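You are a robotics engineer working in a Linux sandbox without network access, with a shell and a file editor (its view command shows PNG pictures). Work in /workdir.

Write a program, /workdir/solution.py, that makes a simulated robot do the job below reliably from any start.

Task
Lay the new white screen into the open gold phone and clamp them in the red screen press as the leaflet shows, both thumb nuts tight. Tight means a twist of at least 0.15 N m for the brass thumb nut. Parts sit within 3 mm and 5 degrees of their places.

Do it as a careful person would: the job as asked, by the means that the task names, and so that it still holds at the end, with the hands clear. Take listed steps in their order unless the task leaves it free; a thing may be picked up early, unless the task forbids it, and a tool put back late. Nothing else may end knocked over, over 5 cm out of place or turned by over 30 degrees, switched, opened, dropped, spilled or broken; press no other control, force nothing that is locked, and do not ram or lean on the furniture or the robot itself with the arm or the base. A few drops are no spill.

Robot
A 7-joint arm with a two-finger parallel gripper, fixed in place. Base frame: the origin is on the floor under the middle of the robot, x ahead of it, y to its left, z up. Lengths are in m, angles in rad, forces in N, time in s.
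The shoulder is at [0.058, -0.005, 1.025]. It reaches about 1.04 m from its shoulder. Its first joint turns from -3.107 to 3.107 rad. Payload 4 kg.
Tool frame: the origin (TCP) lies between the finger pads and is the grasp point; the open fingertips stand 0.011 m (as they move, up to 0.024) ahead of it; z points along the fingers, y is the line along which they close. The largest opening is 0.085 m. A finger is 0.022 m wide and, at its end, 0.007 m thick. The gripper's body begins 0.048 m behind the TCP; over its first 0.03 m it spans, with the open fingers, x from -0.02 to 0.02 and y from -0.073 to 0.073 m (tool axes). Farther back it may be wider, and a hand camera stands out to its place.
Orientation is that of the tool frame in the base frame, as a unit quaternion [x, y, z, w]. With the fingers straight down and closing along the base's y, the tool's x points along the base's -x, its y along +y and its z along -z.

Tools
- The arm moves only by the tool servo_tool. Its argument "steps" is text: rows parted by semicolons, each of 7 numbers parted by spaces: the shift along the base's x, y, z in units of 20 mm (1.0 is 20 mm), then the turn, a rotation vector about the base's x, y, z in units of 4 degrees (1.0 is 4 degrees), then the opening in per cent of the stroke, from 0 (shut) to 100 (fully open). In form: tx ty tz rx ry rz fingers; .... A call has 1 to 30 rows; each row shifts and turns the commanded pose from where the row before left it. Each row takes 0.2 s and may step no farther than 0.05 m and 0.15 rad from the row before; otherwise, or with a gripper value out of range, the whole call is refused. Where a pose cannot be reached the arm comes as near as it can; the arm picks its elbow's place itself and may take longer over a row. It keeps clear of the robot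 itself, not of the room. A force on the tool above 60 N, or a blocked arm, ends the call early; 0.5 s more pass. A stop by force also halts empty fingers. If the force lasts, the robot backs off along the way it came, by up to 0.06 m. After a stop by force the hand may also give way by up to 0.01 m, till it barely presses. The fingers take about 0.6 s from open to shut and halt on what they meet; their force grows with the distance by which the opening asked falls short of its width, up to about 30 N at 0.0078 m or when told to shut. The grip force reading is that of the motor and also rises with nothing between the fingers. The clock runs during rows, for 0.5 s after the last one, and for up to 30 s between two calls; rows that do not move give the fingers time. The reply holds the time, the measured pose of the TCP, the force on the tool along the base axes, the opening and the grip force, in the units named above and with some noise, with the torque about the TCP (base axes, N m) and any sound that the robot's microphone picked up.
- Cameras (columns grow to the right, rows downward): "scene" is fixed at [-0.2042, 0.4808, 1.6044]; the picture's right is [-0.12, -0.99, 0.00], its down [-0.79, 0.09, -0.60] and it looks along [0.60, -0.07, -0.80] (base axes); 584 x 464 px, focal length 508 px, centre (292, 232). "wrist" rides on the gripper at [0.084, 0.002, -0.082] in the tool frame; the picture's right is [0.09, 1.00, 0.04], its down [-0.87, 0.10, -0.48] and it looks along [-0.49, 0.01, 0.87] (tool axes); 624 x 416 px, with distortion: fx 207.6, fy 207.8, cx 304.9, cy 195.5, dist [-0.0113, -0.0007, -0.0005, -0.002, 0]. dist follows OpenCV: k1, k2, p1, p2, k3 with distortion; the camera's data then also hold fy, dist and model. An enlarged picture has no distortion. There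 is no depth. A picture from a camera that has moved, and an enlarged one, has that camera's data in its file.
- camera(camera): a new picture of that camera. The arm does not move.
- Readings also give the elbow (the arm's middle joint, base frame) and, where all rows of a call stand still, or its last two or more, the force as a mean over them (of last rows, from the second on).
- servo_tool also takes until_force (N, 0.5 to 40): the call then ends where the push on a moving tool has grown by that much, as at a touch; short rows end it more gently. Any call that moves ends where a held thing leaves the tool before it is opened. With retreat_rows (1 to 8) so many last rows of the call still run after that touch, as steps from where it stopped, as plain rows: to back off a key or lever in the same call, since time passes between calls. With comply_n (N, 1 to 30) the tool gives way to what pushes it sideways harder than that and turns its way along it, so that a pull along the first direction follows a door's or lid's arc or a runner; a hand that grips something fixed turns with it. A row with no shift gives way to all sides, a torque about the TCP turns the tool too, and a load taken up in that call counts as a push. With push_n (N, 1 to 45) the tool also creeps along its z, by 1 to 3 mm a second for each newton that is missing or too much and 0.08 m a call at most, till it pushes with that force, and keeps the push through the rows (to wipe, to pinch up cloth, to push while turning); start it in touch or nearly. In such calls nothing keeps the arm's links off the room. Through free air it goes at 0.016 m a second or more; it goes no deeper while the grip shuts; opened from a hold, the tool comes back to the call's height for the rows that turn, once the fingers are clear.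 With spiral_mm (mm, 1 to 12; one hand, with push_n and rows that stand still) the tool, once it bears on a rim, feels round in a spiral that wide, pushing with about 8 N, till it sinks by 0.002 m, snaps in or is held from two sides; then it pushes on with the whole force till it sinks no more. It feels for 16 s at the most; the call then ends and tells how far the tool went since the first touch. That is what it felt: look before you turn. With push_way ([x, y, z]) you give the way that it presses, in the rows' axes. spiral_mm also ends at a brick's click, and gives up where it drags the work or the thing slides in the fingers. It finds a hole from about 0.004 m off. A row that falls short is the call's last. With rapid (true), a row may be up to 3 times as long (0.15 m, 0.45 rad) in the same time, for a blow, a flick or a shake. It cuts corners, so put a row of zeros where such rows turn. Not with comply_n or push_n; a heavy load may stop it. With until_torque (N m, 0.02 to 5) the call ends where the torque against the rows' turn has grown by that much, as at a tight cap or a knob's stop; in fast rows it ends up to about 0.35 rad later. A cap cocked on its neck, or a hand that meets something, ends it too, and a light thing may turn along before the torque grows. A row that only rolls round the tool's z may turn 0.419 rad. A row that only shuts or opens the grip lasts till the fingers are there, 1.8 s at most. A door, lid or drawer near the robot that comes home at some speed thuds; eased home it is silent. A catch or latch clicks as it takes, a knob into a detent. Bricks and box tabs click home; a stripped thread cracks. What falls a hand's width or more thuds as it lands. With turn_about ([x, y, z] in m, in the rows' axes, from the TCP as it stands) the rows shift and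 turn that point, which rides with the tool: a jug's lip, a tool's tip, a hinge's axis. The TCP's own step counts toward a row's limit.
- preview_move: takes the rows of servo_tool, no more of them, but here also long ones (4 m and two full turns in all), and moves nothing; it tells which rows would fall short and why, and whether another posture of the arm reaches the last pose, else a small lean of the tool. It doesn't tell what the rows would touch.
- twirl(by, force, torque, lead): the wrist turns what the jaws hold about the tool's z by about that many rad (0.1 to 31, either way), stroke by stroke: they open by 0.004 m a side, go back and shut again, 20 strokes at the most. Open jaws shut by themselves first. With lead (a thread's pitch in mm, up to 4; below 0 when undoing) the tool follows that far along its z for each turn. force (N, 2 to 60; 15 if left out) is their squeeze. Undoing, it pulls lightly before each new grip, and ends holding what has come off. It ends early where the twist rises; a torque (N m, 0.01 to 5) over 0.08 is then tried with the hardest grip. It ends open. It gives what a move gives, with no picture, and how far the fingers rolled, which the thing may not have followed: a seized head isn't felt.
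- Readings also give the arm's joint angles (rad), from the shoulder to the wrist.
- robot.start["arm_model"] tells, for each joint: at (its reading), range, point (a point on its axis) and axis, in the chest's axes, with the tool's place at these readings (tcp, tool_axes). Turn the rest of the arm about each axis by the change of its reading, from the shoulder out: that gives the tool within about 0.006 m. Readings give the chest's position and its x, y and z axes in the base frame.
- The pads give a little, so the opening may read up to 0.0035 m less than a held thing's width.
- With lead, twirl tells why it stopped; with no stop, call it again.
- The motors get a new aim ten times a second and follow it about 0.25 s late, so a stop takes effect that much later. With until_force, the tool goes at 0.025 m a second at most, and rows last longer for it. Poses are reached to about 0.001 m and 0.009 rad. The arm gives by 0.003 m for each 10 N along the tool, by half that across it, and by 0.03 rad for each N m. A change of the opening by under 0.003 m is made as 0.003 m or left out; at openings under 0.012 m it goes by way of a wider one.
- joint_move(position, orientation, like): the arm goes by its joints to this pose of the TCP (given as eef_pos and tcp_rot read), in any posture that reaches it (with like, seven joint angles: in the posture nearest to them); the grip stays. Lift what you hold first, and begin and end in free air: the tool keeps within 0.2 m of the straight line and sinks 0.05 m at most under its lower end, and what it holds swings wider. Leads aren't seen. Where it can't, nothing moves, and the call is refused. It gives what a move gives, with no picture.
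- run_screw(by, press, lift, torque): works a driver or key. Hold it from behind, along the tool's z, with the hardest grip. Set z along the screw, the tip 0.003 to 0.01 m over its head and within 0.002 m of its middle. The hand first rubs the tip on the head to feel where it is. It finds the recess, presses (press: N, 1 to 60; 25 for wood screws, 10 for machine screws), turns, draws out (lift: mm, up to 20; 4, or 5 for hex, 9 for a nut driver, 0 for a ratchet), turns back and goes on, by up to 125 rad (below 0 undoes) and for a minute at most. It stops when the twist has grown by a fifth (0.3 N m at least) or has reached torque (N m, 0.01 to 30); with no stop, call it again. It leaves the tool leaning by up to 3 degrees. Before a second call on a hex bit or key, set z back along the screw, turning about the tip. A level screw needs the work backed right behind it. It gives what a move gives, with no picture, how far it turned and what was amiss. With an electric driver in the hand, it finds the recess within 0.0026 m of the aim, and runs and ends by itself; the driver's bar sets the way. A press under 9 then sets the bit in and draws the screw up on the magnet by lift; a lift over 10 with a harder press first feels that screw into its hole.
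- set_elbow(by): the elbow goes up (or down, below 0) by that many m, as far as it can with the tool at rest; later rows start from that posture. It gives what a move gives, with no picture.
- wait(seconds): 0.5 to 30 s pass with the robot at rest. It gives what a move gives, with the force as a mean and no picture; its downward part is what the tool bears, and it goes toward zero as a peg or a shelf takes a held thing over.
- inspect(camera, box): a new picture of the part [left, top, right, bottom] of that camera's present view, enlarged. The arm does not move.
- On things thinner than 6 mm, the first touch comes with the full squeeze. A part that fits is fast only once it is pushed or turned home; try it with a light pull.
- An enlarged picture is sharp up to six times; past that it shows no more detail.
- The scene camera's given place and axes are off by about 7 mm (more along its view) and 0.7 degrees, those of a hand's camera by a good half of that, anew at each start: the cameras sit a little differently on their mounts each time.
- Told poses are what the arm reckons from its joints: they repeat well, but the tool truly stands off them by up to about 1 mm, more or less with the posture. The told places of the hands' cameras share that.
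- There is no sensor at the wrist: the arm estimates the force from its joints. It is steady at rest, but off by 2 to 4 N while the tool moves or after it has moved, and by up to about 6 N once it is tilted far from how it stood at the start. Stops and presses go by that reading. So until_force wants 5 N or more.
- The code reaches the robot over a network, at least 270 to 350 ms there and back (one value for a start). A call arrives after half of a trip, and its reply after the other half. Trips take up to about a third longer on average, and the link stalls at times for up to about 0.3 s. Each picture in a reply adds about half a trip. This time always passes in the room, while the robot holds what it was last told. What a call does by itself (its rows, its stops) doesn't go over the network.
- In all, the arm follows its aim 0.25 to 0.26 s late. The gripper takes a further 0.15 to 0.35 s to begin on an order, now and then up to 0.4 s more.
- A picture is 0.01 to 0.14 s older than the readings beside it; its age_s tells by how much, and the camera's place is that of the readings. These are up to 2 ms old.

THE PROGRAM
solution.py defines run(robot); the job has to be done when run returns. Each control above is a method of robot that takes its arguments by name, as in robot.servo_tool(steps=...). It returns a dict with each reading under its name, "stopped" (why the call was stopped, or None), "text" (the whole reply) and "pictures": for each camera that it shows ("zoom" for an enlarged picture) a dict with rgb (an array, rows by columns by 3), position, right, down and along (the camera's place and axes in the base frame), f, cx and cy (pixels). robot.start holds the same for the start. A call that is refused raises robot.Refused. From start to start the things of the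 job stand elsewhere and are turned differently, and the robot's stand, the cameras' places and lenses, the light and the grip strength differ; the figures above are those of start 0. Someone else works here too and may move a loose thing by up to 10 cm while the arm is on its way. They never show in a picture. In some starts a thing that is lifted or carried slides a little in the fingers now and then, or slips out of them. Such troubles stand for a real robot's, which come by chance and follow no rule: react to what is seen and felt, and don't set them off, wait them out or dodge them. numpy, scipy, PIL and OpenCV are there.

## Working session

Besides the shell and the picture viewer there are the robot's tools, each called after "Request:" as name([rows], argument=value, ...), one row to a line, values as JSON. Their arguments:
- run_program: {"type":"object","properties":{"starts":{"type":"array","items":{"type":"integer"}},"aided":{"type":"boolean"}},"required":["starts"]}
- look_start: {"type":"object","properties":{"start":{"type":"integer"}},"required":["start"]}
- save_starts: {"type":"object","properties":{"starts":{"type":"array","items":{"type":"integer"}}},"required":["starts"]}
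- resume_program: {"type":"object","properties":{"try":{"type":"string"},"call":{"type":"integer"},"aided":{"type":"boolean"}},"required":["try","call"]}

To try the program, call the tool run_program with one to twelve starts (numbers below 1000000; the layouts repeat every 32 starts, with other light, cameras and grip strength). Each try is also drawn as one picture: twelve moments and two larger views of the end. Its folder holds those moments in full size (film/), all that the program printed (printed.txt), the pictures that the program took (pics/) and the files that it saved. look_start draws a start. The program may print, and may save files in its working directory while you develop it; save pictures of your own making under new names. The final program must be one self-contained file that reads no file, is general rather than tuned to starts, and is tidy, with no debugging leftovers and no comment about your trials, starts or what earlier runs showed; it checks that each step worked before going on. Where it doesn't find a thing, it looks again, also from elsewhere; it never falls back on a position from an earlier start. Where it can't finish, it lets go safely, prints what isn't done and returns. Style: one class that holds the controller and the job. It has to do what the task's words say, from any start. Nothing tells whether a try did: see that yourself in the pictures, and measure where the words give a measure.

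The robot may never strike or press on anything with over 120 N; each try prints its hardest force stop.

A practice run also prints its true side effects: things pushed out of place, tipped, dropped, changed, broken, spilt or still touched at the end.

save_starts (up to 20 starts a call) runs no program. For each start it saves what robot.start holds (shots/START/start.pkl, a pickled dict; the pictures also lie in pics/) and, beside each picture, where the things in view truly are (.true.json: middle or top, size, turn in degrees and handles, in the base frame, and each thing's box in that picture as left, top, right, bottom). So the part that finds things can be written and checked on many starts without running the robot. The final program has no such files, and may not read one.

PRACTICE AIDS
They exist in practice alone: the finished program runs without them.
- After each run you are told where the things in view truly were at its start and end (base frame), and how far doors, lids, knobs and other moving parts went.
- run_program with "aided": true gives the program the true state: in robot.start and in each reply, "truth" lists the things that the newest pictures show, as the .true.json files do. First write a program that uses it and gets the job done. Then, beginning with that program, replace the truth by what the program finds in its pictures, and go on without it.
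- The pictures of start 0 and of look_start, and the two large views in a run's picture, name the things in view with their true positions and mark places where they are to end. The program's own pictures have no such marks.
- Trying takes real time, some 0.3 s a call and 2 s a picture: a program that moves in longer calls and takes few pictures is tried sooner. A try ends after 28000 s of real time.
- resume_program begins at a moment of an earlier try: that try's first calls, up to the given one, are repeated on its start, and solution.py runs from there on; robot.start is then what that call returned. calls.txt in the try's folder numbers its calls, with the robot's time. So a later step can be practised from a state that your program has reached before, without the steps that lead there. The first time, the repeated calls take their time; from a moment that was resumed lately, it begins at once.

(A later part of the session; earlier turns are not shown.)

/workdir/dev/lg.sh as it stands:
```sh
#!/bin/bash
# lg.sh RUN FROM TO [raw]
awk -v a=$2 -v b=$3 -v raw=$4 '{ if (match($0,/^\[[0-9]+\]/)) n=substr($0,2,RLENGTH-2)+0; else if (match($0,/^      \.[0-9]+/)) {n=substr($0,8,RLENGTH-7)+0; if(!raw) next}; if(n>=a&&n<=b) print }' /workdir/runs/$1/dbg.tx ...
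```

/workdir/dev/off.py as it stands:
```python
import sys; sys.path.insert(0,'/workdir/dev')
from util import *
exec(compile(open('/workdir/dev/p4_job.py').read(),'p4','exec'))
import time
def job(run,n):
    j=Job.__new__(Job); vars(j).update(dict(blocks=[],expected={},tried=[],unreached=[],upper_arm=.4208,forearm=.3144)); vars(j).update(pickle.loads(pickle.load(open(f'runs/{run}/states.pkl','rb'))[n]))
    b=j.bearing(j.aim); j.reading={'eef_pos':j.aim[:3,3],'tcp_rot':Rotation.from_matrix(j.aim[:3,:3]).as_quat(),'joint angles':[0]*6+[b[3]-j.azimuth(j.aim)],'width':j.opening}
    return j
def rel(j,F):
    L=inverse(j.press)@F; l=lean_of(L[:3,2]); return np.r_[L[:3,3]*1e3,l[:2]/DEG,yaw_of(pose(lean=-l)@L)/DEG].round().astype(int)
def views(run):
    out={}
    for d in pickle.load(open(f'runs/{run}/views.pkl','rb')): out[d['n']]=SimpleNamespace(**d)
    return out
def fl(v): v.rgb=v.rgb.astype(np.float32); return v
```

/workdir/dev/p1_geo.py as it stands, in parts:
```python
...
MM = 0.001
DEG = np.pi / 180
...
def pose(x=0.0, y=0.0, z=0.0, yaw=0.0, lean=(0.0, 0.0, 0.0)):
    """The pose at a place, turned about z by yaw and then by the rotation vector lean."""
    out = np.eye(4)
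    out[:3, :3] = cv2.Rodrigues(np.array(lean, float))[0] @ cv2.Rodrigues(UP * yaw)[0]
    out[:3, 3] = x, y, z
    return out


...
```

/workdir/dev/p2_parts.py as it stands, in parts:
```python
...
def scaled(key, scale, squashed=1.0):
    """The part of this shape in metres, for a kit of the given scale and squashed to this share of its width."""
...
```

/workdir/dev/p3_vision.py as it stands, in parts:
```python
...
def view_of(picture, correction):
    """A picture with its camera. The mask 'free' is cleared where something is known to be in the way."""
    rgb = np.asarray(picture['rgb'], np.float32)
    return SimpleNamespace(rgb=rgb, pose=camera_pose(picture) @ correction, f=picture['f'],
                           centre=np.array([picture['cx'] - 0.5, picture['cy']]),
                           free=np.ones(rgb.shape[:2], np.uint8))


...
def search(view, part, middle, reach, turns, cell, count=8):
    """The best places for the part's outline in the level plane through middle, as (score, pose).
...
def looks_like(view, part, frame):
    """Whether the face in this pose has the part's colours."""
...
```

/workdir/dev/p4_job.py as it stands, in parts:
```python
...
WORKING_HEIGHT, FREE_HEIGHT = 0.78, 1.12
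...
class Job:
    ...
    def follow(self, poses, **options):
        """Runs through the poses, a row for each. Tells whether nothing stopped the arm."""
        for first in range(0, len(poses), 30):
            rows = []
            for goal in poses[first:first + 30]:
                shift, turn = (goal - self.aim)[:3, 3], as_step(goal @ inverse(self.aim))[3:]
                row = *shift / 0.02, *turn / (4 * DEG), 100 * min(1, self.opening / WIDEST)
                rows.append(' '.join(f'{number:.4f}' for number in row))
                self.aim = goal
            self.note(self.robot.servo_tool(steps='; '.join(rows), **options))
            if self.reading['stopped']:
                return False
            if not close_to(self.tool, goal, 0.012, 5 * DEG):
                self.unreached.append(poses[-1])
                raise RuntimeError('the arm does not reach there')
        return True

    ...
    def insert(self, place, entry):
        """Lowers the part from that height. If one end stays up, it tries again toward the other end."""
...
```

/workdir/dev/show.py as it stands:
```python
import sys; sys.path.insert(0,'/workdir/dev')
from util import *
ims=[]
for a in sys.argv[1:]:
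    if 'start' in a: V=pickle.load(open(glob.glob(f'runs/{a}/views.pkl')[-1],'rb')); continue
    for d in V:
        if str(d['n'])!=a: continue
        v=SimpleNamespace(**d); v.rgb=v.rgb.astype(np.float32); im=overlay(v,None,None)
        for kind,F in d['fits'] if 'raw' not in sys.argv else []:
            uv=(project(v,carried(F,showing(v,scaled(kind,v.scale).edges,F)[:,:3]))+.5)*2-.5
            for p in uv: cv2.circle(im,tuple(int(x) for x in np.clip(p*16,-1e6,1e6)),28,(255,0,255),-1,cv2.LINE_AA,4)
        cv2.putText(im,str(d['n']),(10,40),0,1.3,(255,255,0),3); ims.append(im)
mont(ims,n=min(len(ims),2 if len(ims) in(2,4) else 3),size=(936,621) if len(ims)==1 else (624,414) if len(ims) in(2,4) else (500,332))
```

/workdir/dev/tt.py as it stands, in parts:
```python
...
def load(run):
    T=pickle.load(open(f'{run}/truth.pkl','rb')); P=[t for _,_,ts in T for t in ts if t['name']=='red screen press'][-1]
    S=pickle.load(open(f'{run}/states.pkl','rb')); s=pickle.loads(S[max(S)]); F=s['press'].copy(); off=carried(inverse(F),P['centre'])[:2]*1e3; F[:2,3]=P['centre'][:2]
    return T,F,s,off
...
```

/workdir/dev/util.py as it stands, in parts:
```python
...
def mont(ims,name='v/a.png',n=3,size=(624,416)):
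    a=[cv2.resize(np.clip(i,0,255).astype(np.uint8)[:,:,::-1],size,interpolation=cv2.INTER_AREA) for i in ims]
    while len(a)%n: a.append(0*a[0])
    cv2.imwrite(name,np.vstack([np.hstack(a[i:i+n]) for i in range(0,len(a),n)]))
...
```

```bash
cd /workdir; f(){ r=047_start$1; for n in $(grep FAIL runs/$r/dbg.txt | sed 's/\[\([0-9]*\)\].*/\1/' | head -$4); do echo "== $r $n"; dev/lg.sh $r $((n-$2)) $((n+$3)) | grep -v '^ '; done; }; f 100 6 14 1; f 101 14 4 3; f 105 14 4 1; f 107 14 4 1; f 110 20 14 1
```

```text
== 047_start100 259
[253] feel [78. 0.7 61.7 0.3 0.1 60.1] False [-3.4, -1.7, 7.1]
[254] rub [78.1 0.8 61.6 0.3 0. 60.1] [-3.9, -2.1, 8.5]
[255] feel [78.2 0.8 61.5 0.1 -0.3 60.2] False [-4.2, -2.6, 13.8]
[256] rub [78.2 1.3 59.5 -0. -0.2 60. ] [-2.3, -1.6, 12.5]
[257] feel [78.3 1.4 59.2 0.3 -0.3 60.1] False [-2.2, -2.0, 16.1]
[259] FAIL move the arm does not reach there
[261] -- lay_next nut
[263] measure nut [78. 0.8 61.7 -0.3 0.8 0.8] q0.97
[265] measure nut [78. 0.8 61. -0.2 0.8 0.5] q1.00
[265] -- tighten 
[269] > mean force: [-0.84, 0.93, -1.34] / fingers rolled: 16.005 / strokes: 6 | None
[272] turn_nut [78.1 0.5 58.2 0.4 0.4 5.3] gap 5.4 False
== 047_start101 122
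[112] measure_held pad [-0. 0.1 7.9 0.1 0.1 -0.1] q0.95 w48.8/48.8
[114] measure_held pad [ 0.1 0.1 7.9 -0.4 0.1 -0.2] q0.97 w48.8/48.8
[118] feel [ -0.4 -0. 24.1 -0. -0. 179.9] False [0.7, -0.5, 3.7]
[119] measure_held pad [ 1.4 -0. 8.9 -0.3 0.4 -0.1] q0.99 w48.8/48.8
[122] measure pad [-1.7 0.2 24.4 0. -0.8 -0. ] q0.98
[122] FAIL lay_next it does not lie true
[124] -- lay_next pad
[126] measure pad [ -1.7 0.3 24.7 -0. -0.9 -180. ] q0.98
== 047_start101 146
[133] measure_held pad [-1.3 -0.2 8. 0.1 -0.9 -0.1] q1.00 w48.4/48.4
[135] measure screen [ 0.1 0.9 16.5 0.2 -0.1 -179.9] q1.00
[137] measure_held pad [-1.7 0.2 7.7 0.1 -0.8 -0.1] q0.97 w48.4/48.4
[142] feel [ -0.2 0.9 24.4 0.2 0.1 -179.6] False [0.1, 1.3, 6.4]
[143] measure_held pad [-1.6 0.1 7.7 0.1 -0.7 -0.1] q0.89 w48.4/48.4
[146] measure pad [ -1.9 0.8 24.7 -0. -1.1 -179.8] q0.96
[146] FAIL lay_next it does not lie true
[148] -- lay_next pad
[150] measure pad [ -1.8 1. 25. -0. -1.2 -179.7] q0.99
== 047_start101 169
[157] measure_held pad [-1.3 0.3 7.7 0.1 -1.4 0. ] q0.99 w48.8/48.8
[159] measure screen [ 0. 0.9 15.7 0.3 0. -179.7] q1.00
[161] measure_held pad [-1.6 -0. 7.8 -0.1 -1.2 -0.2] q0.98 w48.8/48.8
[165] feel [ -0.2 0.3 24.4 0.2 0. -179.8] False [0.0, -0.5, 6.5]
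[166] measure_held pad [-1.6 0.1 8.2 0.1 -1.5 -0.2] q1.00 w48.8/48.8
[169] measure pad [ -1.6 0.3 24.7 -0. -1.1 -179.8] q0.94
[169] FAIL lay_next it does not lie true
[171] -- lay_next pad
[173] measure pad [ -1.8 0.3 24.9 -0.1 -1.3 -179.9] q0.96
== 047_start105 124
[114] measure_held pad [-0.7 0.2 7.9 -0.4 0.2 -0.1] q0.86 w48.0/48.4
[116] measure_held pad [-0.8 -0.1 7.6 -0.4 0.3 -0.1] q1.00 w48.0/48.4
[120] feel [ -0.1 0.5 23.4 0.1 -0.1 -179.9] False [1.2, 0.3, 3.6]
[121] measure_held pad [-0.3 -0.1 8.4 -0.5 0.1 0. ] q0.93 w48.4/48.4
[124] measure pad [ -1.9 0.6 23.7 0. -1.1 -179.9] q0.94
[124] FAIL lay_next it does not lie true
[126] -- lay_next pad
[128] measure pad [ -1.7 0.7 24.1 0. -1.1 -179.9] q0.96
== 047_start107 53
[40] measure_held mould [-0.2 -0.3 10.9 -0.1 -0.5 -0.1] q0.95 w61.6/61.6
[42] measure_held mould [-0.2 -2.6 11.6 0. 0.1 -0.1] q0.95 w61.2/61.6
[44] measure_held mould [-0.1 -2.5 11.9 0.1 0.2 -0.1] q0.94 w61.2/61.6
[49] feel [ 0.3 -0.3 11.9 -0.1 -0.2 179.8] False [-0.8, -1.4, 6.3]
[50] measure_held mould [-0.3 -2.7 11.6 0. 0.1 0. ] q0.94 w61.2/61.6
[53] measure mould [ 0.3 -2.4 12. -2.9 -0.2 -180. ] q0.97
[53] FAIL lay_next it does not lie true
[55] -- lay_next mould
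[57] measure mould [ 0.2 -2.3 12.4 -2.9 -0.3 -180. ] q1.00
== 047_start110 100
[84] measure_held screen [ 0.4 -0.1 5.6 -0.4 -0.2 -179.8] q0.94 w53.6/53.4
[86] measure_held screen [ 0.1 -0.2 5.1 -0.4 -0.4 -179.8] q0.91 w53.6/53.4
[90] feel [ -0.2 0.6 18.7 0.1 -0.2 -179.8] False [-0.6, -0.5, 7.0]
[91] measure_held screen [ 0.1 -0.2 5. -0.4 -0.2 -179.9] q1.00 w53.6/53.4
[94] measure screen [ 0.7 0.9 15.1 0.2 0.3 -0.2] q1.00
[99] stroke [ 0.7 0.9 15.5 0. 0. -0.2] by [-1. 0.1 0. ]
[100] measure screen [ 0.2 1.6 15.4 0. 0.2 -0.1] q1.00
[100] FAIL lay_next it does not lie true
[102] -- lay_next screen
[104] measure screen [ -0.2 1.4 15.1 -0.3 -0.4 179.9] q0.92
[106] measure screen [ -0.2 1.5 15.3 -0.1 -0.3 179.9] q1.00
[111] stroke [ -0.2 1.5 15.6 0. 0. 179.9] by [-0.1 -0.5 0. ]
[112] measure screen [ -0.2 1.3 15.4 -0.3 -0.3 179.9] q1.00
[112] -- lay_next pad
[114] measure pad [248.1 -12.7 1.6 -0.9 0.1 -93.8] q0.83
```

```bash
cd /workdir; grep -A400 -- '-- tighten' runs/047_start109/dbg.txt | grep -v '^      \.\|check_press' | cut -c1-260 | head -50;  grep -A400 -- '-- tighten' runs/047_start111/dbg.txt | grep -v '^      \.\|check_press' | cut -c1-260 | head -30
```

```text
[255] -- tighten 
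[259]    > mean force: [-0.24, -0.6, -2.26] / fingers rolled: 16.005 / strokes: 6 | None
[262] turn_nut [76.2  0.3 56.   0.4  0.6 74.5] gap 4.3 False
[267]    > mean force: [-0.26, -0.94, -0.41] / fingers rolled: 16.005 / strokes: 6 | None
[270] turn_nut [-76.5   0.1  56.1   0.4   0.5  50.3] gap 4.4 False
[275]    > mean force: [-0.56, -0.45, -0.26] / fingers rolled: 16.005 / strokes: 6 | None
[278] turn_nut [76.2  0.1 53.1  0.5  0.5 80.9] gap 1.4 False
[283]    > mean force: [-0.61, -1.17, -0.82] / fingers rolled: 16.005 / strokes: 6 | None
[286] turn_nut [-76.5   0.2  53.2   0.4   0.5  51.2] gap 1.4 False
[291]    > mean force: [-0.05, -1.39, -1.02] / fingers rolled: 3.264 / strokes: 2 | None
[294] turn_nut [-76.5   0.4  52.7   0.3   0.5  45.7] gap 1.0 False
[298]    > mean force: [-1.47, -0.24, -0.7] / fingers rolled: 3.142 / strokes: 2 | None
[301] turn_nut [-76.2   0.3  52.2   0.2   0.5  45.7] gap 0.5 False
[305]    > mean force: [-0.5, 0.08, -0.81] / fingers rolled: 3.142 / strokes: 2 | None
[308] turn_nut [76.2  0.1 52.2  0.3  0.6 82.7] gap 0.5 False
[312]    > mean force: [-0.53, -0.58, -2.06] / fingers rolled: 3.142 / strokes: 2 | None
[315] turn_nut [-76.3   0.1  51.9   0.2   0.4  46.7] gap 0.1 False
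[319]    > mean force: [0.64, -0.57, -1.2] / fingers rolled: 3.142 / strokes: 2 | None
[322] turn_nut [76.1  0.1 51.9  0.4  0.5 86.4] gap 0.1 False
[326]    > mean force: [-0.13, 0.15, -0.92] / fingers rolled: 1.606 / strokes: 3 / stopped: the twist at the wrist rose to the torque asked for | the twist at the wrist rose to the torque asked for
[329] turn_nut [-76.4   0.6  51.3  -0.6   0.6  51. ] gap -0.4 True
[333]    > mean force: [-0.62, -1.0, -0.12] / fingers rolled: 3.142 / strokes: 2 | None
[336] turn_nut [76.1 -0.  51.3  0.3  0.6 82.9] gap -0.4 False
[340]    > mean force: [-0.36, -0.65, -0.32] / fingers rolled: 3.142 / strokes: 3 | None
[343] turn_nut [-76.2   0.2  51.7  -0.1   0.2  49.7] gap -0.0 False
[347]    > mean force: [0.15, -1.23, -0.63] / fingers rolled: 3.142 / strokes: 3 | None
[350] turn_nut [76.  -0.2 51.6  0.3  0.5 76.7] gap -0.2 False
[354]    > mean force: [-0.55, -0.9, -1.09] / fingers rolled: 3.142 / strokes: 3 | None
[357] turn_nut [-76.1   0.3  51.7  -0.    0.2  48.6] gap -0.0 False
[361]    > mean force: [0.19, -0.37, -0.11] / fingers rolled: 3.142 / strokes: 3 | None
[364] turn_nut [76.4 -0.4 51.7  0.3  0.6 74.1] gap -0.0 False
[368]    > mean force: [1.62, -0.76, -0.76] / fingers rolled: 3.142 / strokes: 3 | None
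[371] turn_nut [-76.2   0.4  51.5  -0.    0.2  47.7] gap -0.2 False
[375]    > mean force: [-0.24, -0.65, 0.16] / fingers rolled: 3.142 / strokes: 3 | None
[378] turn_nut [76.1 -0.5 51.3  0.2  0.6 72.1] gap -0.4 False
[382]    > mean force: [0.47, -1.84, -1.47] / fingers rolled: 3.142 / strokes: 3 | None
[385] turn_nut [-76.3   0.5  51.6  -0.    0.2  47.1] gap -0.2 False
[389]    > mean force: [0.41, -0.53, -0.53] / fingers rolled: 3.142 / strokes: 3 | None
[392] turn_nut [76.1 -0.4 51.5  0.2  0.6 70.5] gap -0.2 False
[396]    > mean force: [-0.21, -1.18, -1.63] / fingers rolled: 3.142 / strokes: 3 | None
[399] turn_nut [-76.2   0.8  51.5   0.    0.3  46.2] gap -0.2 False
[403]    > mean force: [0.15, -1.13, -1.33] / fingers rolled: 3.142 / strokes: 3 | None
[406] turn_nut [76.  -0.4 51.5  0.3  0.5 69. ] gap -0.2 False
[406] FAIL tighten they do not come tight
[406] -- let_go 
[408] -- tighten 
[412]    > mean force: [-0.06, -1.01, -0.15] / fingers rolled: 3.142 / strokes: 4 | None
[415] turn_nut [-76.4   0.7  51.3   0.    0.3  45.2] gap -0.4 False
[419]    > mean force: [-0.22, -2.02, -1.08] / fingers rolled: 3.142 / strokes: 3 | None
[422] turn_nut [76.3 -0.5 51.5  0.3  0.5 67.6] gap -0.3 False
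[383] -- tighten 
[387]    > mean force: [0.72, 2.07, -1.32] / fingers rolled: 16.005 / strokes: 6 | None
[390] turn_nut [ 77.9   0.6  57.6   0.6   0.6 163.6] gap 4.8 False
[395]    > mean force: [0.98, 0.35, -1.57] / fingers rolled: 16.005 / strokes: 6 | None
[398] turn_nut [ -77.7    0.4   57.7    0.5    0.8 -164.4] gap 4.9 False
[403]    > mean force: [0.9, 1.39, -0.03] / fingers rolled: 16.005 / strokes: 6 | None
[406] turn_nut [ 77.8   0.4  55.1   0.5   0.6 170.6] gap 2.3 False
[411]    > mean force: [0.77, 0.95, -0.9] / fingers rolled: 16.005 / strokes: 6 | None
[414] turn_nut [ -77.5    0.5   55.     0.8    0.4 -158.5] gap 2.2 False
[419]    > mean force: [2.81, 1.88, -1.42] / fingers rolled: 7.627 / strokes: 4 | None
[422] turn_nut [  77.9    0.5   53.8   -1.     0.3 -175.4] gap 1.0 False
[426]    > mean force: [1.95, 1.09, -0.98] / fingers rolled: 7.121 / strokes: 4 | None
[429] turn_nut [ -78.     0.5   53.9   -1.    -0.1 -149.1] gap 1.1 False
[433]    > mean force: [2.17, 1.44, -0.72] / fingers rolled: 3.142 / strokes: 2 | None
[436] turn_nut [ -77.9    0.4   53.1    0.5    0.5 -145.1] gap 0.3 False
[440]    > mean force: [0.28, 1.91, 0.59] / fingers rolled: 3.142 / strokes: 2 | None
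[443] turn_nut [  77.8    0.1   53.1    0.4    0.9 -143.7] gap 0.3 False
[447]    > mean force: [3.66, 1.86, -1.13] / fingers rolled: 3.142 / strokes: 2 | None
[450] turn_nut [ -77.9    0.4   52.4    0.5    0.5 -144.7] gap -0.4 False
[454]    > mean force: [1.16, 1.43, -2.19] / fingers rolled: 1.047 / strokes: 3 / stopped: it turns too hard, or the strokes slip, at about 0.17 N m | it turns too hard, or the strokes slip, at about 0.17 N m
[457] FAIL turn_nut it turns too hard, or the strokes slip, at about 0.17 N m
[457] -- let_go 
[459] -- tighten 
[463]    > mean force: [1.04, 0.98, -1.56] / fingers rolled: 3.142 / strokes: 2 | None
[466] turn_nut [ -77.6    0.4   52.3    0.4    0.3 -152.4] gap -0.5 False
[470]    > mean force: [0.46, 2.13, -0.51] / fingers rolled: 3.142 / strokes: 3 | None
[473] turn_nut [  77.8   -0.2   52.3   -0.     0.8 -126.1] gap -0.5 False
[477]    > mean force: [1.34, 1.51, 0.15] / fingers rolled: 0.192 / strokes: 2 / stopped: the twist at the wrist rose to the torque asked for | the twist at the wrist rose to the torque asked for
[480] turn_nut [ -77.8    0.4   52.1   -0.7   -0.9 -152.9] gap -0.7 True
[484]    > mean force: [2.44, 0.34, -0.32] / fingers rolled: 0.209 / strokes: 2 / stopped: the twist at the wrist rose to the torque asked for | the twist at the wrist rose to the torque asked for
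```

```bash
cd /workdir; python3 - <<'E'
import pickle,glob
for f in sorted(glob.glob('runs/04[01]_*/truth.pkl')):
    T=pickle.load(open(f,'rb')); L=[t for n,_,ts in T for t in ts if 'nut' in t['name']]
    print(f[5:16],[{k:v for k,v in t.items() if k not in('name','centre','size','box','yaw','tilt','foot_top_z')} for t in L[-2:]])
E
dev/lg.sh 047_start109 500 560 raw | grep 'twirl\|rolled\|turn_nut\|FAIL' | cut -c1-150; grep -h 'twirl' runs/047_start109/dbg.txt | sed 's/.* F\[/F[/; s/ j7.*//' | sed -n '9,14p'; for s in 100 101 102 103 104 105 107 108 109 110 111; do echo $s $(grep -m1 measure_press runs/047_start$s/dbg.txt | awk '{print $NF}') $(grep -B1 'measure_held nut' runs/047_start$s/dbg.txt | grep -o ' g[0-9.]*' | head -3) $(grep -c turn_nut runs/047_start$s/dbg.txt) $(grep 'fingers rolled' runs/047_start$s/dbg.txt | tail -7 | sed 's/.*rolled: \([0-9.]*\) . strokes: \([0-9]*\).*| \(...\).*/\1:\2:\3/'); done
```

```text
040_start21 [{}, {}]
040_start31 [{}, {}]
040_start36 [{}, {}]
041_start20 [{}, {}]
041_start23 [{}, {}]
041_start25 [{}, {}]
041_start26 [{}, {}]
041_start27 [{}, {}]
041_start29 [{}, {}]
041_start30 [{}, {}]
041_start35 [{}, {}]
 .503 twirl {'by': 3.141592653589793, 'force': 15, 'torque': 0.3, 'lead': 1.25} t1826.3 p[548.5 328.4 841.6] F[0.7, -2.1, 0.1] w38.9 g0.0
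[503] > mean force: [1.3, -1.32, 0.05] / fingers rolled: 3.142 / strokes: 3 | None
[506] turn_nut [76.5 -0.8 51.5 0.2 0.5 60.5] gap -0.2 False
 .510 twirl {'by': 3.141592653589793, 'force': 15, 'torque': 0.3, 'lead': 1.25} t1859.7 p[455.3 448.1 841.6] F[-0.4, -0.9, -1.3] w38.9 g0.1
[510] > mean force: [-0.35, -0.91, -1.39] / fingers rolled: 3.142 / strokes: 3 | None
[513] turn_nut [-76. 0.3 51.5 0.2 0.2 41.4] gap -0.2 False
 .517 twirl {'by': 3.141592653589793, 'force': 15, 'torque': 0.3, 'lead': 1.25} t1892.8 p[548. 328.8 841.8] F[-0.9, -0.6, -0.2] w39.2 g0.1
[517] > mean force: [-0.73, -0.6, -0.41] / fingers rolled: 3.142 / strokes: 3 | None
[520] turn_nut [76.7 -1.1 51.6 0.2 0.5 59.3] gap -0.2 False
[520] FAIL tighten they do not come tight
 .526 twirl {'by': 3.141592653589793, 'force': 15, 'torque': 0.3, 'lead': 1.25} t1938.6 p[455.1 447.8 842.1] F[0.3, -1.0, -0.1] w39.6 g0.0
[526] > mean force: [0.05, -0.85, -0.18] / fingers rolled: 2.845 / strokes: 4 / stopped: the twist at the wrist rose to the torque asked for | the twi
[529] turn_nut [-75.9 0.8 51.5 -0.8 0.1 40.6] gap -0.3 True
 .533 twirl {'by': 3.141592653589793, 'force': 15, 'torque': 0.3, 'lead': 1.25} t1969.0 p[547.6 329. 842.2] F[-0.5, -0.8, -1.0] w39.2 g0.2
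[533] > mean force: [0.37, -0.43, -0.85] / fingers rolled: 3.142 / strokes: 3 | None
[536] turn_nut [76.5 -1. 51.4 0.3 0.5 58.3] gap -0.4 False
 .540 twirl {'by': 3.141592653589793, 'force': 15, 'torque': 0.3, 'lead': 1.25} t1999.1 p[455.9 448.8 841.7] F[-1.2, 0.0, -1.3] w38.9 g0.1
[540] > mean force: [-1.34, 0.03, -1.13] / fingers rolled: 1.03 / strokes: 2 / stopped: the twist at the wrist rose to the torque asked for | the twis
[543] turn_nut [-76. 0.7 51.2 -0.7 -0.4 40.4] gap -0.6 True
 .547 twirl {'by': 3.141592653589793, 'force': 15, 'torque': 0.3, 'lead': 1.25} t2024.1 p[548.9 327.4 842.2] F[0.5, -2.0, -1.4] w39.6 g0.0
[547] > mean force: [0.64, -2.07, -1.3] / fingers rolled: 0.908 / strokes: 2 / stopped: the twist at the wrist rose to the torque asked for | the twis
[550] turn_nut [76.5 -1.1 51.4 -0.6 -0.5 58. ] gap -0.3 True
 .554 twirl {'by': 3.141592653589793, 'force': 15, 'torque': 0.3, 'lead': 1.25} t2053.1 p[455.7 448.2 840.5] F[-0.7, -0.9, -1.8] w38.9 g0.0
[554] > mean force: [-0.67, -0.78, -1.86] / fingers rolled: 1.78 / strokes: 3 / stopped: the twist at the wrist rose to the torque asked for | the twi
[557] turn_nut [-75.9 1. 51.6 -0.7 0.1 40.1] gap -0.2 True
F[0.7, -0.6, -1.3] M[0.25, 0.13, -0.24] w39.6 g0.0
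F[0.0, 0.3, -0.9] M[0.18, -0.02, -0.27] w39.6 g0.0
F[-0.6, -1.2, -0.1] M[0.34, 0.02, -0.1] w38.3 g0.0
F[-0.1, -0.7, -0.8] M[0.29, 0.19, -0.4] w39.2 g0.2
F[0.0, -1.0, -0.8] M[0.29, 0.02, 0.03] w36.7 g0.1
F[-0.6, -1.1, -1.3] M[0.16, -0.07, 0.02] w38.9 g0.0
100 0.9014 g35.4 g34.7 g35.2 11 8.325:4:Non 9.372:4:Non 3.142:2:Non 3.142:2:Non 2.443:4:the 2.845:3:the 0.035:2:the
101 1.0264 g37.4 g38.4 g37.7 9 12.689:5:Non 14.765:6:Non 3.142:4:Non 3.142:2:Non 1.065:3:the 1.815:3:the 0.035:2:the
102 0.987 g20.9 g21.2 g20.5 11 3.142:2:Non 3.142:2:Non 3.142:2:Non 3.142:4:Non 1.239:3:the 0.035:2:the 0.628:2:the
103 0.9226 g26.2 g26.5 g26.5 12 3.142:2:Non 3.142:2:Non 3.142:2:Non 3.142:2:Non 0.663:2:the 2.601:3:the 0.192:2:the
104 0.9073 g26.7 g25.2 g25.3 12 6.301:3:Non 3.142:2:Non 2.443:3:it 3.142:2:Non 0.332:2:the 0.192:2:the 1.152:2:the
105 1.0133 g24.5 g24.9 g28.1 10 16.005:6:Non 3.892:2:Non 2.705:3:the 3.142:2:Non 0.017:2:the 0.035:2:the 0.017:2:the
107 0.9902 g26.7 g26.2 g26.4 9 16.005:6:Non 16.005:6:Non 3.718:2:Non 3.142:2:Non 1.222:4:the 1.012:2:the 0.209:2:the
108 0.9866 g38.1 g38.3 g38.1 12 4.311:3:Non 3.142:2:Non 3.142:2:Non 3.142:2:Non 2.129:4:the 0.017:2:the 0.035:2:the
109 0.8829 g20.5 g20.5 g19.7 42 3.142:3:Non 3.142:3:Non 2.845:4:the 3.142:3:Non 1.03:2:the 0.908:2:the 1.78:3:the
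110 0.9954 g23.1 g23.6 g24.3 11 3.142:2:Non 3.142:2:Non 3.142:2:Non 3.142:2:Non 0.908:2:the 0.297:2:the 0.384:2:the
111 0.9013 g23.9 g23.9 g23.7 15 3.142:2:Non 1.047:3:it 3.142:2:Non 3.142:3:Non 0.192:2:the 0.209:2:the 0.192:2:the
```

```bash
cd /workdir; ls runs | tr '\n' ' '; grep -l -i "twist" runs/*/printed.txt | head; ls runs/047_start109; grep -h -i -m3 "twist" runs/00*/printed.txt | cut -c1-300 | head -20; python3 - <<'E'
import pickle,glob
K=set()
for f in sorted(glob.glob('runs/04[01]_*/truth.pkl')):
    T=pickle.load(open(f,'rb'))
    for n,_,ts in T:
        for t in ts: K|={(t['name'],k) for k in t if k not in('name','centre','size','box','yaw','tilt','foot_top_z')}
print(K)
E
```

```text
002_start1 004_start0 005_start0 006_start13 006_start16 006_start24 006_start4 006_start5 006_start9 007_start0 008_start0 009_start0 010_start0 011_start0 012_start0 013_start0 014_start0 015_start0 016_start0 017_start0 018_start0 019_start0 020_start0 021_start0 022_start13 022_start14 022_start17 022_start22 023_start17 024_start17 026_start13 026_start17 026_start4 026_start9 027_start1 027_start12 027_start14 027_start2 027_start22 027_start28 027_start3 027_start31 027_start4 027_start6 027_start8 027_start9 028_start31 029_start31 030_start1 030_start10 030_start11 030_start15 030_start3 030_start7 031_start15 032_start14 033_start14 033_start4 034_start14 035_start15 036_start18 036_start19 037_start19 038_start19 039_start19 040_start21 040_start31 040_start36 041_start20 041_start23 041_start25 041_start26 041_start27 041_start29 041_start30 041_start35 042_start30 042_start73 043_start73 044_start73 045_start73 046_start73 047_start100 047_start101 047_start102 047_start103 047_start104 047_start105 047_start106 047_start107 047_start108 047_start109 047_start110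 047_start111 calls.txt
dbg.txt
film
film.png
pics
printed.txt
solution.py
states.pkl
views.pkl
{('screen cloth', 'own_corners'), ('warming plate switch', 'moves'), ('ultrasonic bath lid', 'now'), ('ultrasonic bath lid', 'axis'), ('UV lamp start key', 'shut_open'), ('tester contact lid', 'moves'), ('UV lamp drawer', 'moves'), ('UV lamp start key', 'handles'), ('UV lamp start key', 'axis'), ('warming plate dial', 'moves'), ('screen cloth', 'lies_open'), ('UV lamp start key', 'now'), ('tester contact lid', 'shut_open'), ('warming plate switch', 'shut_open'), ('UV lamp drawer', 'shut_open'), ('warming plate switch', 'pivot'), ('UV lamp drawer', 'handles'), ('warming plate switch', 'handles'), ('ultrasonic bath start key', 'moves'), ('tester contact lid', 'pivot'), ('tester contact lid', 'handles'), ('warming plate switch', 'axis'), ('warming plate dial', 'shut_open'), ('warming plate dial', 'handles'), ('warming plate switch', 'now'), ('UV lamp drawer', 'now'), ('ultrasonic bath lid', 'moves'), ('tester contact lid', 'axis'), ('UV lamp drawer', 'axis'), ('tester contact lid', 'now'), ('warming plate dial', 'pivot'), ('ultrasonic bath start key', 'shut_open'), ('ultrasonic bath start key', 'handles'), ('warming plate dial', 'axis'), ('UV lamp start key', 'moves'), ('charger lead', 'corners'), ('warming plate dial', 'now'), ('ultrasonic bath lid', 'shut_open'), ('ultrasonic bath lid', 'handles'), ('ultrasonic bath lid', 'pivot'), ('ultrasonic bath start key', 'now'), ('screen cloth', 'corners'), ('ultrasonic bath start key', 'axis'), ('charger lead', 'top_z'), ('screen cloth', 'top_z')}
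```

```bash
cd /workdir; grep -l "until_torque\|moment'\]\[2\]" runs/*/solution.py; for r in 020_start0 021_start0 023_start17 024_start17; do echo == $r; tail -22 runs/$r/solution.py | cut -c1-220 | grep -n -i "twirl\|moment\|torque"; done
```

```text
runs/020_start0/solution.py
runs/021_start0/solution.py
== 020_start0
15:        _log('T',s,j.reading['grip_force'],j.reading['moment'],turn(s))
19:                G=G@pose(yaw=way*(2 if a==0 else 4)*DEG); j.follow([G,G,G]); o.append(j.reading['moment'][2])
== 021_start0
15:        _log('T',s,j.reading['grip_force'],j.reading['moment'],turn(s))
19:                G=G@pose(yaw=way*(2 if a==0 else 4)*DEG); j.follow([G,G,G]); o.append(j.reading['moment'][2])
== 023_start17
== 024_start17
```

```bash
cd /workdir; tail -24 runs/021_start0/solution.py | cut -c1-260; grep -v '^      \.' runs/021_start0/dbg.txt | cut -c1-260 | tail -20; grep -v '^      \.' runs/020_start0/dbg.txt | cut -c1-260 | tail -12
```

```text
    _log('END',j.reading['clock'],'cpu',round(_time.process_time()-t0)); _F[0].close(); _pk.dump(_V,open('views.pkl','wb')); _T[_N[0]]=_pk.dumps({a:b for a,b in vars(j).items() if a not in('robot','reading')}); _pk.dump(_T,open('states.pkl','wb'))
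def _load(j,name,n): vars(j).update(_pk.loads(_pk.load(open(f'/workdir/runs/{name}/states.pkl','rb'))[n])); _N[0]=n
_init=Job.__init__
def _i(j,r):
    if 'wrist' not in r.start['pictures']: r.start['pictures']['wrist']=r.r.camera(camera='wrist')['pictures']['wrist']
    if 'eef_pos' not in r.start: r.start.update({k:v for k,v in r.r.wait(seconds=.5).items() if k!='pictures'})
    _init(j,r)
Job.__init__=_i
def _x(j):
    _load(j,'019_start0',301); r=j.robot; part=scaled('nut',j.scale)
    def turn(s):
        t=r.camera(camera='wrist')['truth']; c=j.on_press(s*STUD_X,50)[:3,3]
        return [[v for k,v in x.items() if 'turn' in k] for x in t if 'nut' in x['name']]
    for s,way in((-1,-1),(1,1)):
        G=j.press@pose(s*STUD_X*j.scale*MM,0,.0587-part.depth+fingertip(part.size[1]),(90+way*60)*DEG)@FINGERS_DOWN
        j.opening=.045; j.travel(G@pose(z=-.022)); j.move(G,pace=.01); j.set_fingers(.031); j.set_fingers(.018)
        _log('T',s,j.reading['grip_force'],j.reading['moment'],turn(s))
        for a in range(4):
            o=[]
            for i in range(10):
                G=G@pose(yaw=way*(2 if a==0 else 4)*DEG); j.follow([G,G,G]); o.append(j.reading['moment'][2])
            _log('T',o,j.reading['grip_force'],j.reading['wrist_force'],turn(s))
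        j.release()
Job.run=_x
[306] T -1 29.5 [-0.04, -0.08, 0.1] [[], []]
[317] T [0.01, -0.01, 0.04, 0.04, 0.02, 0.15, 0.21, 0.03, -0.2, -0.19] 27.4 [0.8, -0.5, -0.1] [[], []]
[328] T [-0.27, -0.31, -0.43, -0.43, -0.38, -0.22, -0.3, -0.29, -0.33, -0.35] 27.4 [0.1, -0.8, 4.6] [[], []]
[339] T [-0.35, -0.39, -0.42, -0.3, -0.34, -0.25, -0.24, -0.37, -0.4, -0.36] 27.4 [-0.6, -1.2, 4.9] [[], []]
[350] T [-0.28, -0.24, -0.19, -0.12, -0.16, -0.18, -0.29, -0.27, -0.21, -0.1] 27.0 [1.7, 0.4, 6.2] [[], []]
[357] T 1 29.9 [-0.05, 0.27, -0.07] [[], []]
[368] T [0.0, 0.08, 0.04, 0.07, 0.01, -0.03, 0.05, -0.01, 0.03, 0.05] 29.3 [0.1, 3.6, 0.7] [[], []]
[379] T [0.02, 0.11, 0.12, 0.06, 0.16, 0.12, -0.02, -0.05, 0.22, 0.23] 26.9 [-2.9, 0.6, -1.2] [[], []]
[390] T [0.12, 0.1, 0.24, 0.16, 0.17, 0.25, 0.23, 0.2, 0.2, 0.22] 27.0 [-1.7, -3.2, 0.2] [[], []]
[401] T [0.17, 0.13, 0.17, 0.25, 0.28, 0.26, 0.19, 0.35, 0.34, 0.24] 29.9 [-0.1, -4.1, -2.2] [[], []]
[403] END 1036.8 cpu 1
  File "solution.py", line 952, in run
    try: j.run()
         ~~~~~^^
  File "solution.py", line 970, in _x
    _log('T',s,j.reading['grip_force'],j.reading['moment'],turn(s))
                                                           ~~~~^^^
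  File "solution.py", line 966, in turn
    return [ {k:v for k,v in x.items() if k not in('box','size','name')} for x in t if 'nut' in x['name'] and np.linalg.norm(x['middle']-c)<.02]
                                                                                                                             ~^^^^^^^^^^
KeyError: 'middle'

[306] END 902.6 cpu 0
```

```bash
cd /workdir; python3 dev/show.py 047_start101 122 119 047_start107 40 42; dev/lg.sh 047_start100 246 262 raw | cut -c1-120
```

```text
 .247 t557.8 p[551.7 289. 881.5] F[-0.6, -2.2, 0.1] w24.7 g35.2
 .248 {'until_force': 6.0} t559.9 p[551.5 289. 870.2] F[-0.7, -1.6, -1.1] w24.7 g35.0
[248] feel [77.8 0.5 62.7 -0. -0.1 60.1] False [-0.7, -1.6, -1.1]
[249] measure_held nut [-4.6 -0. 5.7 -0.2 8.4 -8.6] q1.00 w24.7/25.6
 .250 {'until_force': 6.0} t562.5 p[551.7 289.1 869. ] F[-0.9, -1.3, -1.3] w24.7 g35.1
 .251 {'until_force': 6.0} t564.2 p[551.7 289.1 869. ] F[-0.8, -1.1, -1.3] w24.7 g35.4
[251] feel [78.1 0.7 61.8 0.3 0. 60.1] True [-0.8, -1.1, -1.3]
 .252 t568.0 p[551.7 289.1 869. ] F[-1.9, -0.8, 2.4] w24.7 g35.4
[252] rub [78.1 0.7 61.8 0.3 0. 60.2] [-1.9, -0.8, 2.4]
 .253 {'until_force': 6.0} t569.3 p[551.7 289.1 868.9] F[-3.4, -1.7, 7.1] w24.7 g35.2
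[253] feel [78. 0.7 61.7 0.3 0.1 60.1] False [-3.4, -1.7, 7.1]
 .254 t573.2 p[551.8 289.1 868.8] F[-3.9, -2.1, 8.5] w24.7 g35.1
[254] rub [78.1 0.8 61.6 0.3 0. 60.1] [-3.9, -2.1, 8.5]
 .255 {'until_force': 6.0} t574.6 p[551.8 289.2 868.7] F[-4.2, -2.6, 13.8] w24.4 g35.1
[255] feel [78.2 0.8 61.5 0.1 -0.3 60.2] False [-4.2, -2.6, 13.8]
 .256 t578.5 p[552.2 289.5 866.7] F[-2.3, -1.6, 12.5] w24.4 g35.5
[256] rub [78.2 1.3 59.5 -0. -0.2 60. ] [-2.3, -1.6, 12.5]
 .257 {'until_force': 6.0} t579.7 p[552.2 289.5 866.4] F[-2.2, -2.0, 16.1] w24.4 g35.0
[257] feel [78.3 1.4 59.2 0.3 -0.3 60.1] False [-2.2, -2.0, 16.1]
 .258 t582.2 p[552.2 289.4 866.3] F[-1.0, -1.8, -1.2] w37.7 g0.1
 .259 t584.5 p[546.5 286.4 879.3] F[-1.0, 0.1, -1.2] w37.7 g0.0
[259] FAIL move the arm does not reach there
 .260 t586.6 p[546.5 286.4 879.3] F[-1.1, 0.1, -1.2] w49.7 g0.1
 .261 t588.9 p[543.4 284.5 904.3] F[-1.1, -0.2, -0.7] w49.7 g0.1
[261] -- lay_next nut
 .262 t592.5 p[549.5 288. 925.7] F[-0.7, -0.2, -1.4] w49.7 g0.0
```

View /workdir/v/a.png

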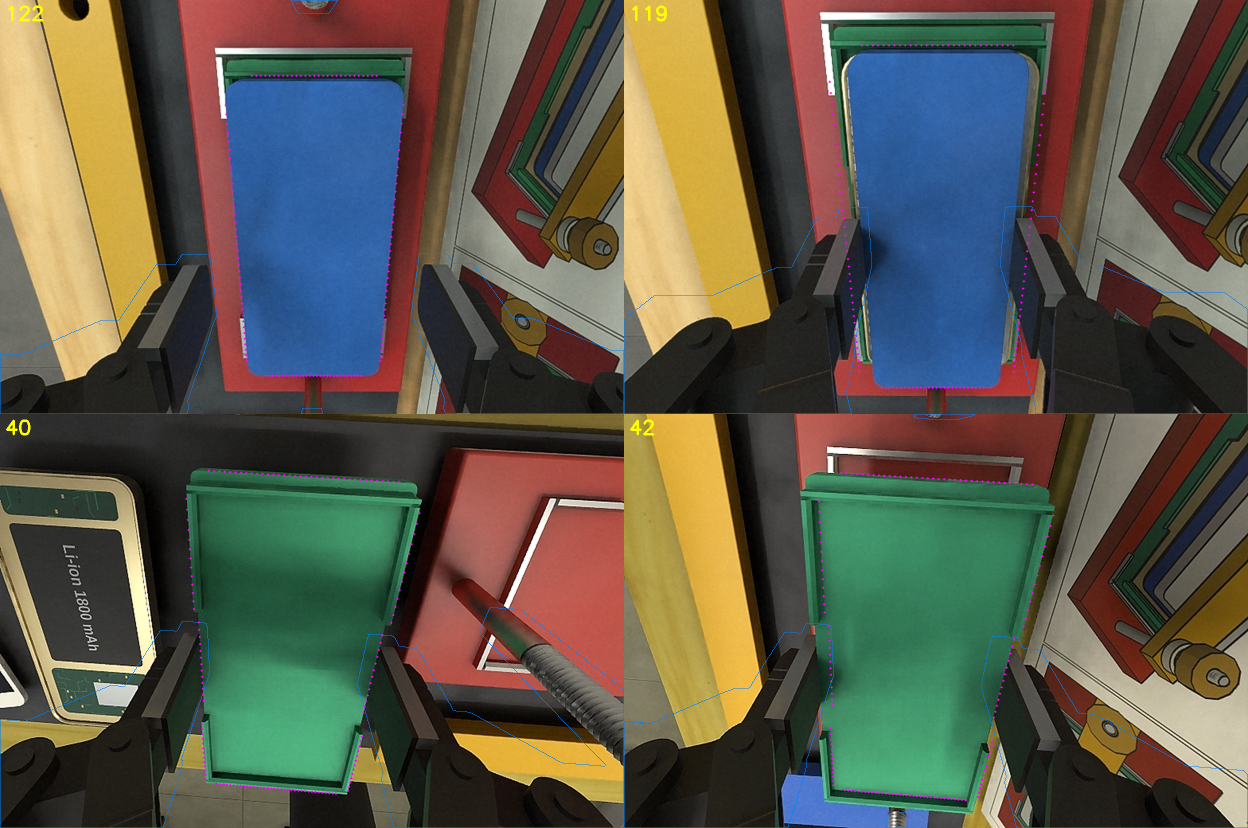

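```bash
cd /workdir; grep '^      \.\(248\|25[0-9]\|26[01]\) ' runs/047_start100/dbg.txt | sed 's/servo_tool//; s/{.*}//; s/  */ /g' | cut -c1-190; grep -n "^ *25[5-9]\b" runs/calls.txt | head; ls runs/047_start100/pics | head -3; head -c 600 runs/calls.txt
```

```text
 .248 t559.9 p[551.5 289. 870.2] F[-0.7, -1.6, -1.1] M[0.24, -0.12, 0.12] w24.7 g35.0 j7 [0.468, 0.684, -0.112, 1.484, 0.11, 0.831, -0.18]
 .250 t562.5 p[551.7 289.1 869. ] F[-0.9, -1.3, -1.3] M[0.17, -0.14, 0.17] w24.7 g35.1 j7 [0.469, 0.686, -0.11, 1.485, 0.11, 0.827, -0.18]
 .251 t564.2 p[551.7 289.1 869. ] F[-0.8, -1.1, -1.3] M[0.18, -0.14, 0.16] w24.7 g35.4 j7 [0.468, 0.686, -0.11, 1.487, 0.11, 0.827, -0.18]
 .252 t568.0 p[551.7 289.1 869. ] F[-1.9, -0.8, 2.4] M[0.15, -0.12, 0.14] w24.7 g35.4 j7 [0.468, 0.686, -0.11, 1.487, 0.11, 0.826, -0.18]
 .253 t569.3 p[551.7 289.1 868.9] F[-3.4, -1.7, 7.1] M[0.12, -0.04, 0.14] w24.7 g35.2 j7 [0.468, 0.686, -0.112, 1.487, 0.11, 0.826, -0.18]
 .254 t573.2 p[551.8 289.1 868.8] F[-3.9, -2.1, 8.5] M[0.14, -0.08, 0.1] w24.7 g35.1 j7 [0.468, 0.686, -0.11, 1.487, 0.11, 0.824, -0.18]
 .255 t574.6 p[551.8 289.2 868.7] F[-4.2, -2.6, 13.8] M[0.1, -0.06, 0.1] w24.4 g35.1 j7 [0.473, 0.688, -0.106, 1.485, 0.113, 0.827, -0.185]
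 .256 t578.5 p[552.2 289.5 866.7] F[-2.3, -1.6, 12.5] M[0.06, -0.06, -0.02] w24.4 g35.5 j7 [0.476, 0.691, -0.105, 1.482, 0.113, 0.826, -0.187]
 .257 t579.7 p[552.2 289.5 866.4] F[-2.2, -2.0, 16.1] M[0.12, -0.04, -0.02] w24.4 g35.0 j7 [0.475, 0.689, -0.105, 1.489, 0.113, 0.817, -0.187]
 .258 t582.2 p[552.2 289.4 866.3] F[-1.0, -1.8, -1.2] M[0.11, -0.09, -0.03] w37.7 g0.1 j7 [0.475, 0.688, -0.105, 1.491, 0.115, 0.815, -0.187]
 .259 t584.5 p[546.5 286.4 879.3] F[-1.0, 0.1, -1.2] M[-0.17, -0.14, -0.16] w37.7 g0.0 j7 [0.473, 0.667, -0.106, 1.484, 0.106, 0.859, -0.188]
 .260 t586.6 p[546.5 286.4 879.3] F[-1.1, 0.1, -1.2] M[-0.16, -0.14, -0.15] w49.7 g0.1 j7 [0.473, 0.667, -0.106, 1.484, 0.106, 0.859, -0.188]
 .261 t588.9 p[543.4 284.5 904.3] F[-1.1, -0.2, -0.7] M[0.0, -0.13, -0.15] w49.7 g0.1 j7 [0.469, 0.627, -0.112, 1.466, 0.101, 0.915, -0.183]
000_scene.json
000_scene.png
000_wrist.jsongrep: runs/calls.txt: No such file or directory
head: cannot open 'runs/calls.txt' for reading: No such file or directory
```

```bash
cd /workdir; cat dev/util.py | head -40; ls runs/047_start106/pics | grep -v zoom | head -24 | tr '\n' ' '; cat > dev/t1.py <<'E'
from off import *
import json
from PIL import Image
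turns = [pose(yaw=yaw * DEG) for yaw in range(0, 180, 4)]
fs=[f for f in sorted(glob.glob('runs/047_start106/pics/*.png')) if 'zoom' not in f][3:11]
fs+=[sorted(glob.glob(r+'/pics/*scene.png'))[-1] for r in sorted(glob.glob('runs/04[01]_*'))]
for f in fs:
    p=json.load(open(f[:-3]+'json')); p['rgb']=np.array(Image.open(f).convert('RGB')); view=view_of(p,np.eye(4))
    found=[(score,frame,looks_like(view,part,frame)) for part in (scaled('press', scale) for scale in (0.88, 0.95, 1.02)) for score, frame in search(view, part, pose(0.45, 0, WORKING_HEIGHT), (0.45, 0.75), turns,4 * MM, 30)]
    found.sort(key=lambda e:-e[0]); print(f[5:],[(round(float(s),2),(F[:2,3]*1e3).round()) for s,F,l in found[:2]],'ok',[(round(float(s),2),(F[:2,3]*1e3).round()) for s,F,l in found if l][:2])
E
PYTHONPATH=dev python3 dev/t1.py | sed 's/array//g'
```

```text
import pickle,cv2,numpy as np,glob
np.set_printoptions(suppress=True,precision=2,linewidth=200)
def mont(ims,name='v/a.png',n=3,size=(624,416)):
    a=[cv2.resize(np.clip(i,0,255).astype(np.uint8)[:,:,::-1],size,interpolation=cv2.INTER_AREA) for i in ims]
    while len(a)%n: a.append(0*a[0])
    cv2.imwrite(name,np.vstack([np.hstack(a[i:i+n]) for i in range(0,len(a),n)]))
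import os
for f in ('p1_geo','p2_parts','p3_vision'): exec(compile(open(f'/workdir/dev/{f}.py').read(),f,'exec'))
def overlay(view,edges,T,S=2,crop=True,gain=None,pad=25):
    g=gain or min(3,235/np.percentile(view.rgb,99))
    im=cv2.resize(np.clip(view.rgb*g,0,255).astype(np.uint8),None,fx=S,fy=S,interpolation=cv2.INTER_CUBIC)
    cs,_=cv2.findContours(cv2.resize(1-view.free,None,fx=S,fy=S),cv2.RETR_LIST,cv2.CHAIN_APPROX_SIMPLE); cv2.drawContours(im,cs,-1,(0,128,255),1)
    if T is None: return im
    uv=(project(view,carried(T,showing(view,edges,T)[:,:3]))+.5)*S-.5
    for p in uv: cv2.circle(im,tuple(int(x) for x in np.clip(p*16,-1e6,1e6)),20,(255,0,255),-1,cv2.LINE_AA,4)
    return im
def tpose(t): return pose(*t['centre'][:2],t['foot_top_z'][1],t['yaw']*DEG)
def groups(edges):
    """straight runs / rings, for residual statistics (model mm)"""
    key=[]
    for e in edges:
        if abs(e[3])>.99999 and (np.abs(edges[:,0]-e[0])+np.abs(edges[:,3]-e[3])<1e-6).sum()>6: key.append(f'x{e[0]:.1f}z{e[2]:.1f}s{e[9]:.0f},{e[10]:.0f}')
        elif abs(e[4])>.99999 and (np.abs(edges[:,1]-e[1])+np.abs(edges[:,4]-e[4])<1e-6).sum()>6: key.append(f'y{abs(e[1]):.1f}z{e[2]:.1f}s{e[9]:.0f},{e[10]:.0f}')
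        else: key.append(f'ring c{e[6]:.1f} x{round(e[0]/40)*40} s{e[9]:.0f},{e[10]:.0f} '+('x+' if e[3]>.7 else 'x-' if e[3]<-.7 else 'y'))
    return np.array(key)
def offsets(v,kind,k,F,S,reach=.0012):
    e=scaled(kind,k).edges; m=match_edges(v,e,F,reach); vis=np.isin(np.arange(len(e)),showing(v,np.c_[e,np.arange(len(e))],F)[:,-1])
    idx=np.where(vis&in_sight(v,project(v,carried(F,e[:,:3]))))[0]
    r=misfit(m,F); m.points=m.points+e[idx,3:6]*1e-4; d=-r/(misfit(m,F)-r)*.1/k
    key=groups(SHAPES[kind]['edges'])[idx]
    for g in set(key):
        ok=(key==g)&(m.weight>.3)
        if ok.sum()>2: S.setdefault(g,[]).append(np.median(d[ok]))
000_scene.json 000_scene.png 000_wrist.json 000_wrist.png 001_scene.json 001_scene.png 365_scene.json 365_scene.png 366_wrist.json 366_wrist.png 368_scene.json 368_scene.png 369_wrist.json 369_wrist.png 371_scene.json 371_scene.png 372_wrist.json 372_wrist.png 374_scene.json 374_scene.png 375_wrist.json 375_wrist.png 378_scene.json 378_scene.png Traceback (most recent call last):
  File "/workdir/dev/t1.py", line 1, in <module>
    from off import *
  File "/workdir/dev/off.py", line 2, in <module>
    from util import *
  File "/workdir/dev/util.py", line 1, in <module>
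    import pickle,cv2,numpy as np,glob
ModuleNotFoundError: No module named 'cv2'
```

```bash
cd /workdir; python3 dev/t1.py | sed 's/array//g'; python3 - <<'E'
import sys; sys.path.insert(0,'dev')
from util import *
mont([cv2.imread(f'runs/047_start106/pics/{n}.png')[:,:,::-1] for n in('366_wrist','369_wrist','372_wrist','374_scene')],n=2)
E
```

```text
047_start106/pics/365_scene.png [(0.77, ([446., 372.])), (0.76, ([450., 372.]))] ok [(0.53, ([434., 388.]))]
047_start106/pics/366_wrist.png [(0.7, ([154., 520.])), (0.7, ([154., 524.]))] ok []
047_start106/pics/368_scene.png [(0.78, ([446., 372.])), (0.77, ([450., 372.]))] ok [(0.53, ([434., 388.]))]
047_start106/pics/369_wrist.png [(0.7, ([678.,  72.])), (0.6, ([622., 132.]))] ok []
047_start106/pics/371_scene.png [(0.77, ([446., 372.])), (0.77, ([450., 372.]))] ok [(0.52, ([442., 388.]))]
047_start106/pics/372_wrist.png [(0.72, ([442., 368.])), (0.71, ([434., 368.]))] ok [(0.51, ([462., 352.]))]
047_start106/pics/374_scene.png [(0.77, ([446., 372.])), (0.77, ([450., 372.]))] ok []
047_start106/pics/375_wrist.png [(0.61, ([  70., -104.])), (0.61, ([ 142., -688.]))] ok []
040_start21/pics/441_scene.png [(0.74, ([682., 580.])), (0.73, ([654.,  64.]))] ok []
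040_start31/pics/354_scene.png [(0.72, ([518., 296.])), (0.72, ([422., 652.]))] ok []
040_start36/pics/424_scene.png [(0.75, ([362., 688.])), (0.73, ([514., 348.]))] ok []
041_start20/pics/366_scene.png [(0.75, ([ 94., 156.])), (0.75, ([462., 420.]))] ok []
041_start23/pics/410_scene.png [(0.69, ([434., 480.])), (0.68, ([426., 488.]))] ok []
041_start25/pics/487_scene.png [(0.76, ([174., 652.])), (0.7, ([406., 508.]))] ok [(0.57, ([558., 528.])), (0.53, ([554., 532.]))]
041_start26/pics/399_scene.png [(0.75, ([598.,  72.])), (0.74, ([370., 388.]))] ok [(0.53, ([518., 404.]))]
041_start27/pics/390_scene.png [(0.68, ([570., 628.])), (0.68, ([434., 360.]))] ok []
041_start29/pics/458_scene.png [(0.73, ([394., 520.])), (0.69, ([606., 284.]))] ok []
041_start30/pics/063_scene.png [(0.85, ([486., 416.])), (0.8, ([490., 408.]))] ok [(0.85, ([486., 416.])), (0.8, ([490., 408.]))]
041_start35/pics/465_scene.png [(0.75, ([694., 332.])), (0.72, ([506.,  72.]))] ok [(0.54, ([678., 356.]))]
```

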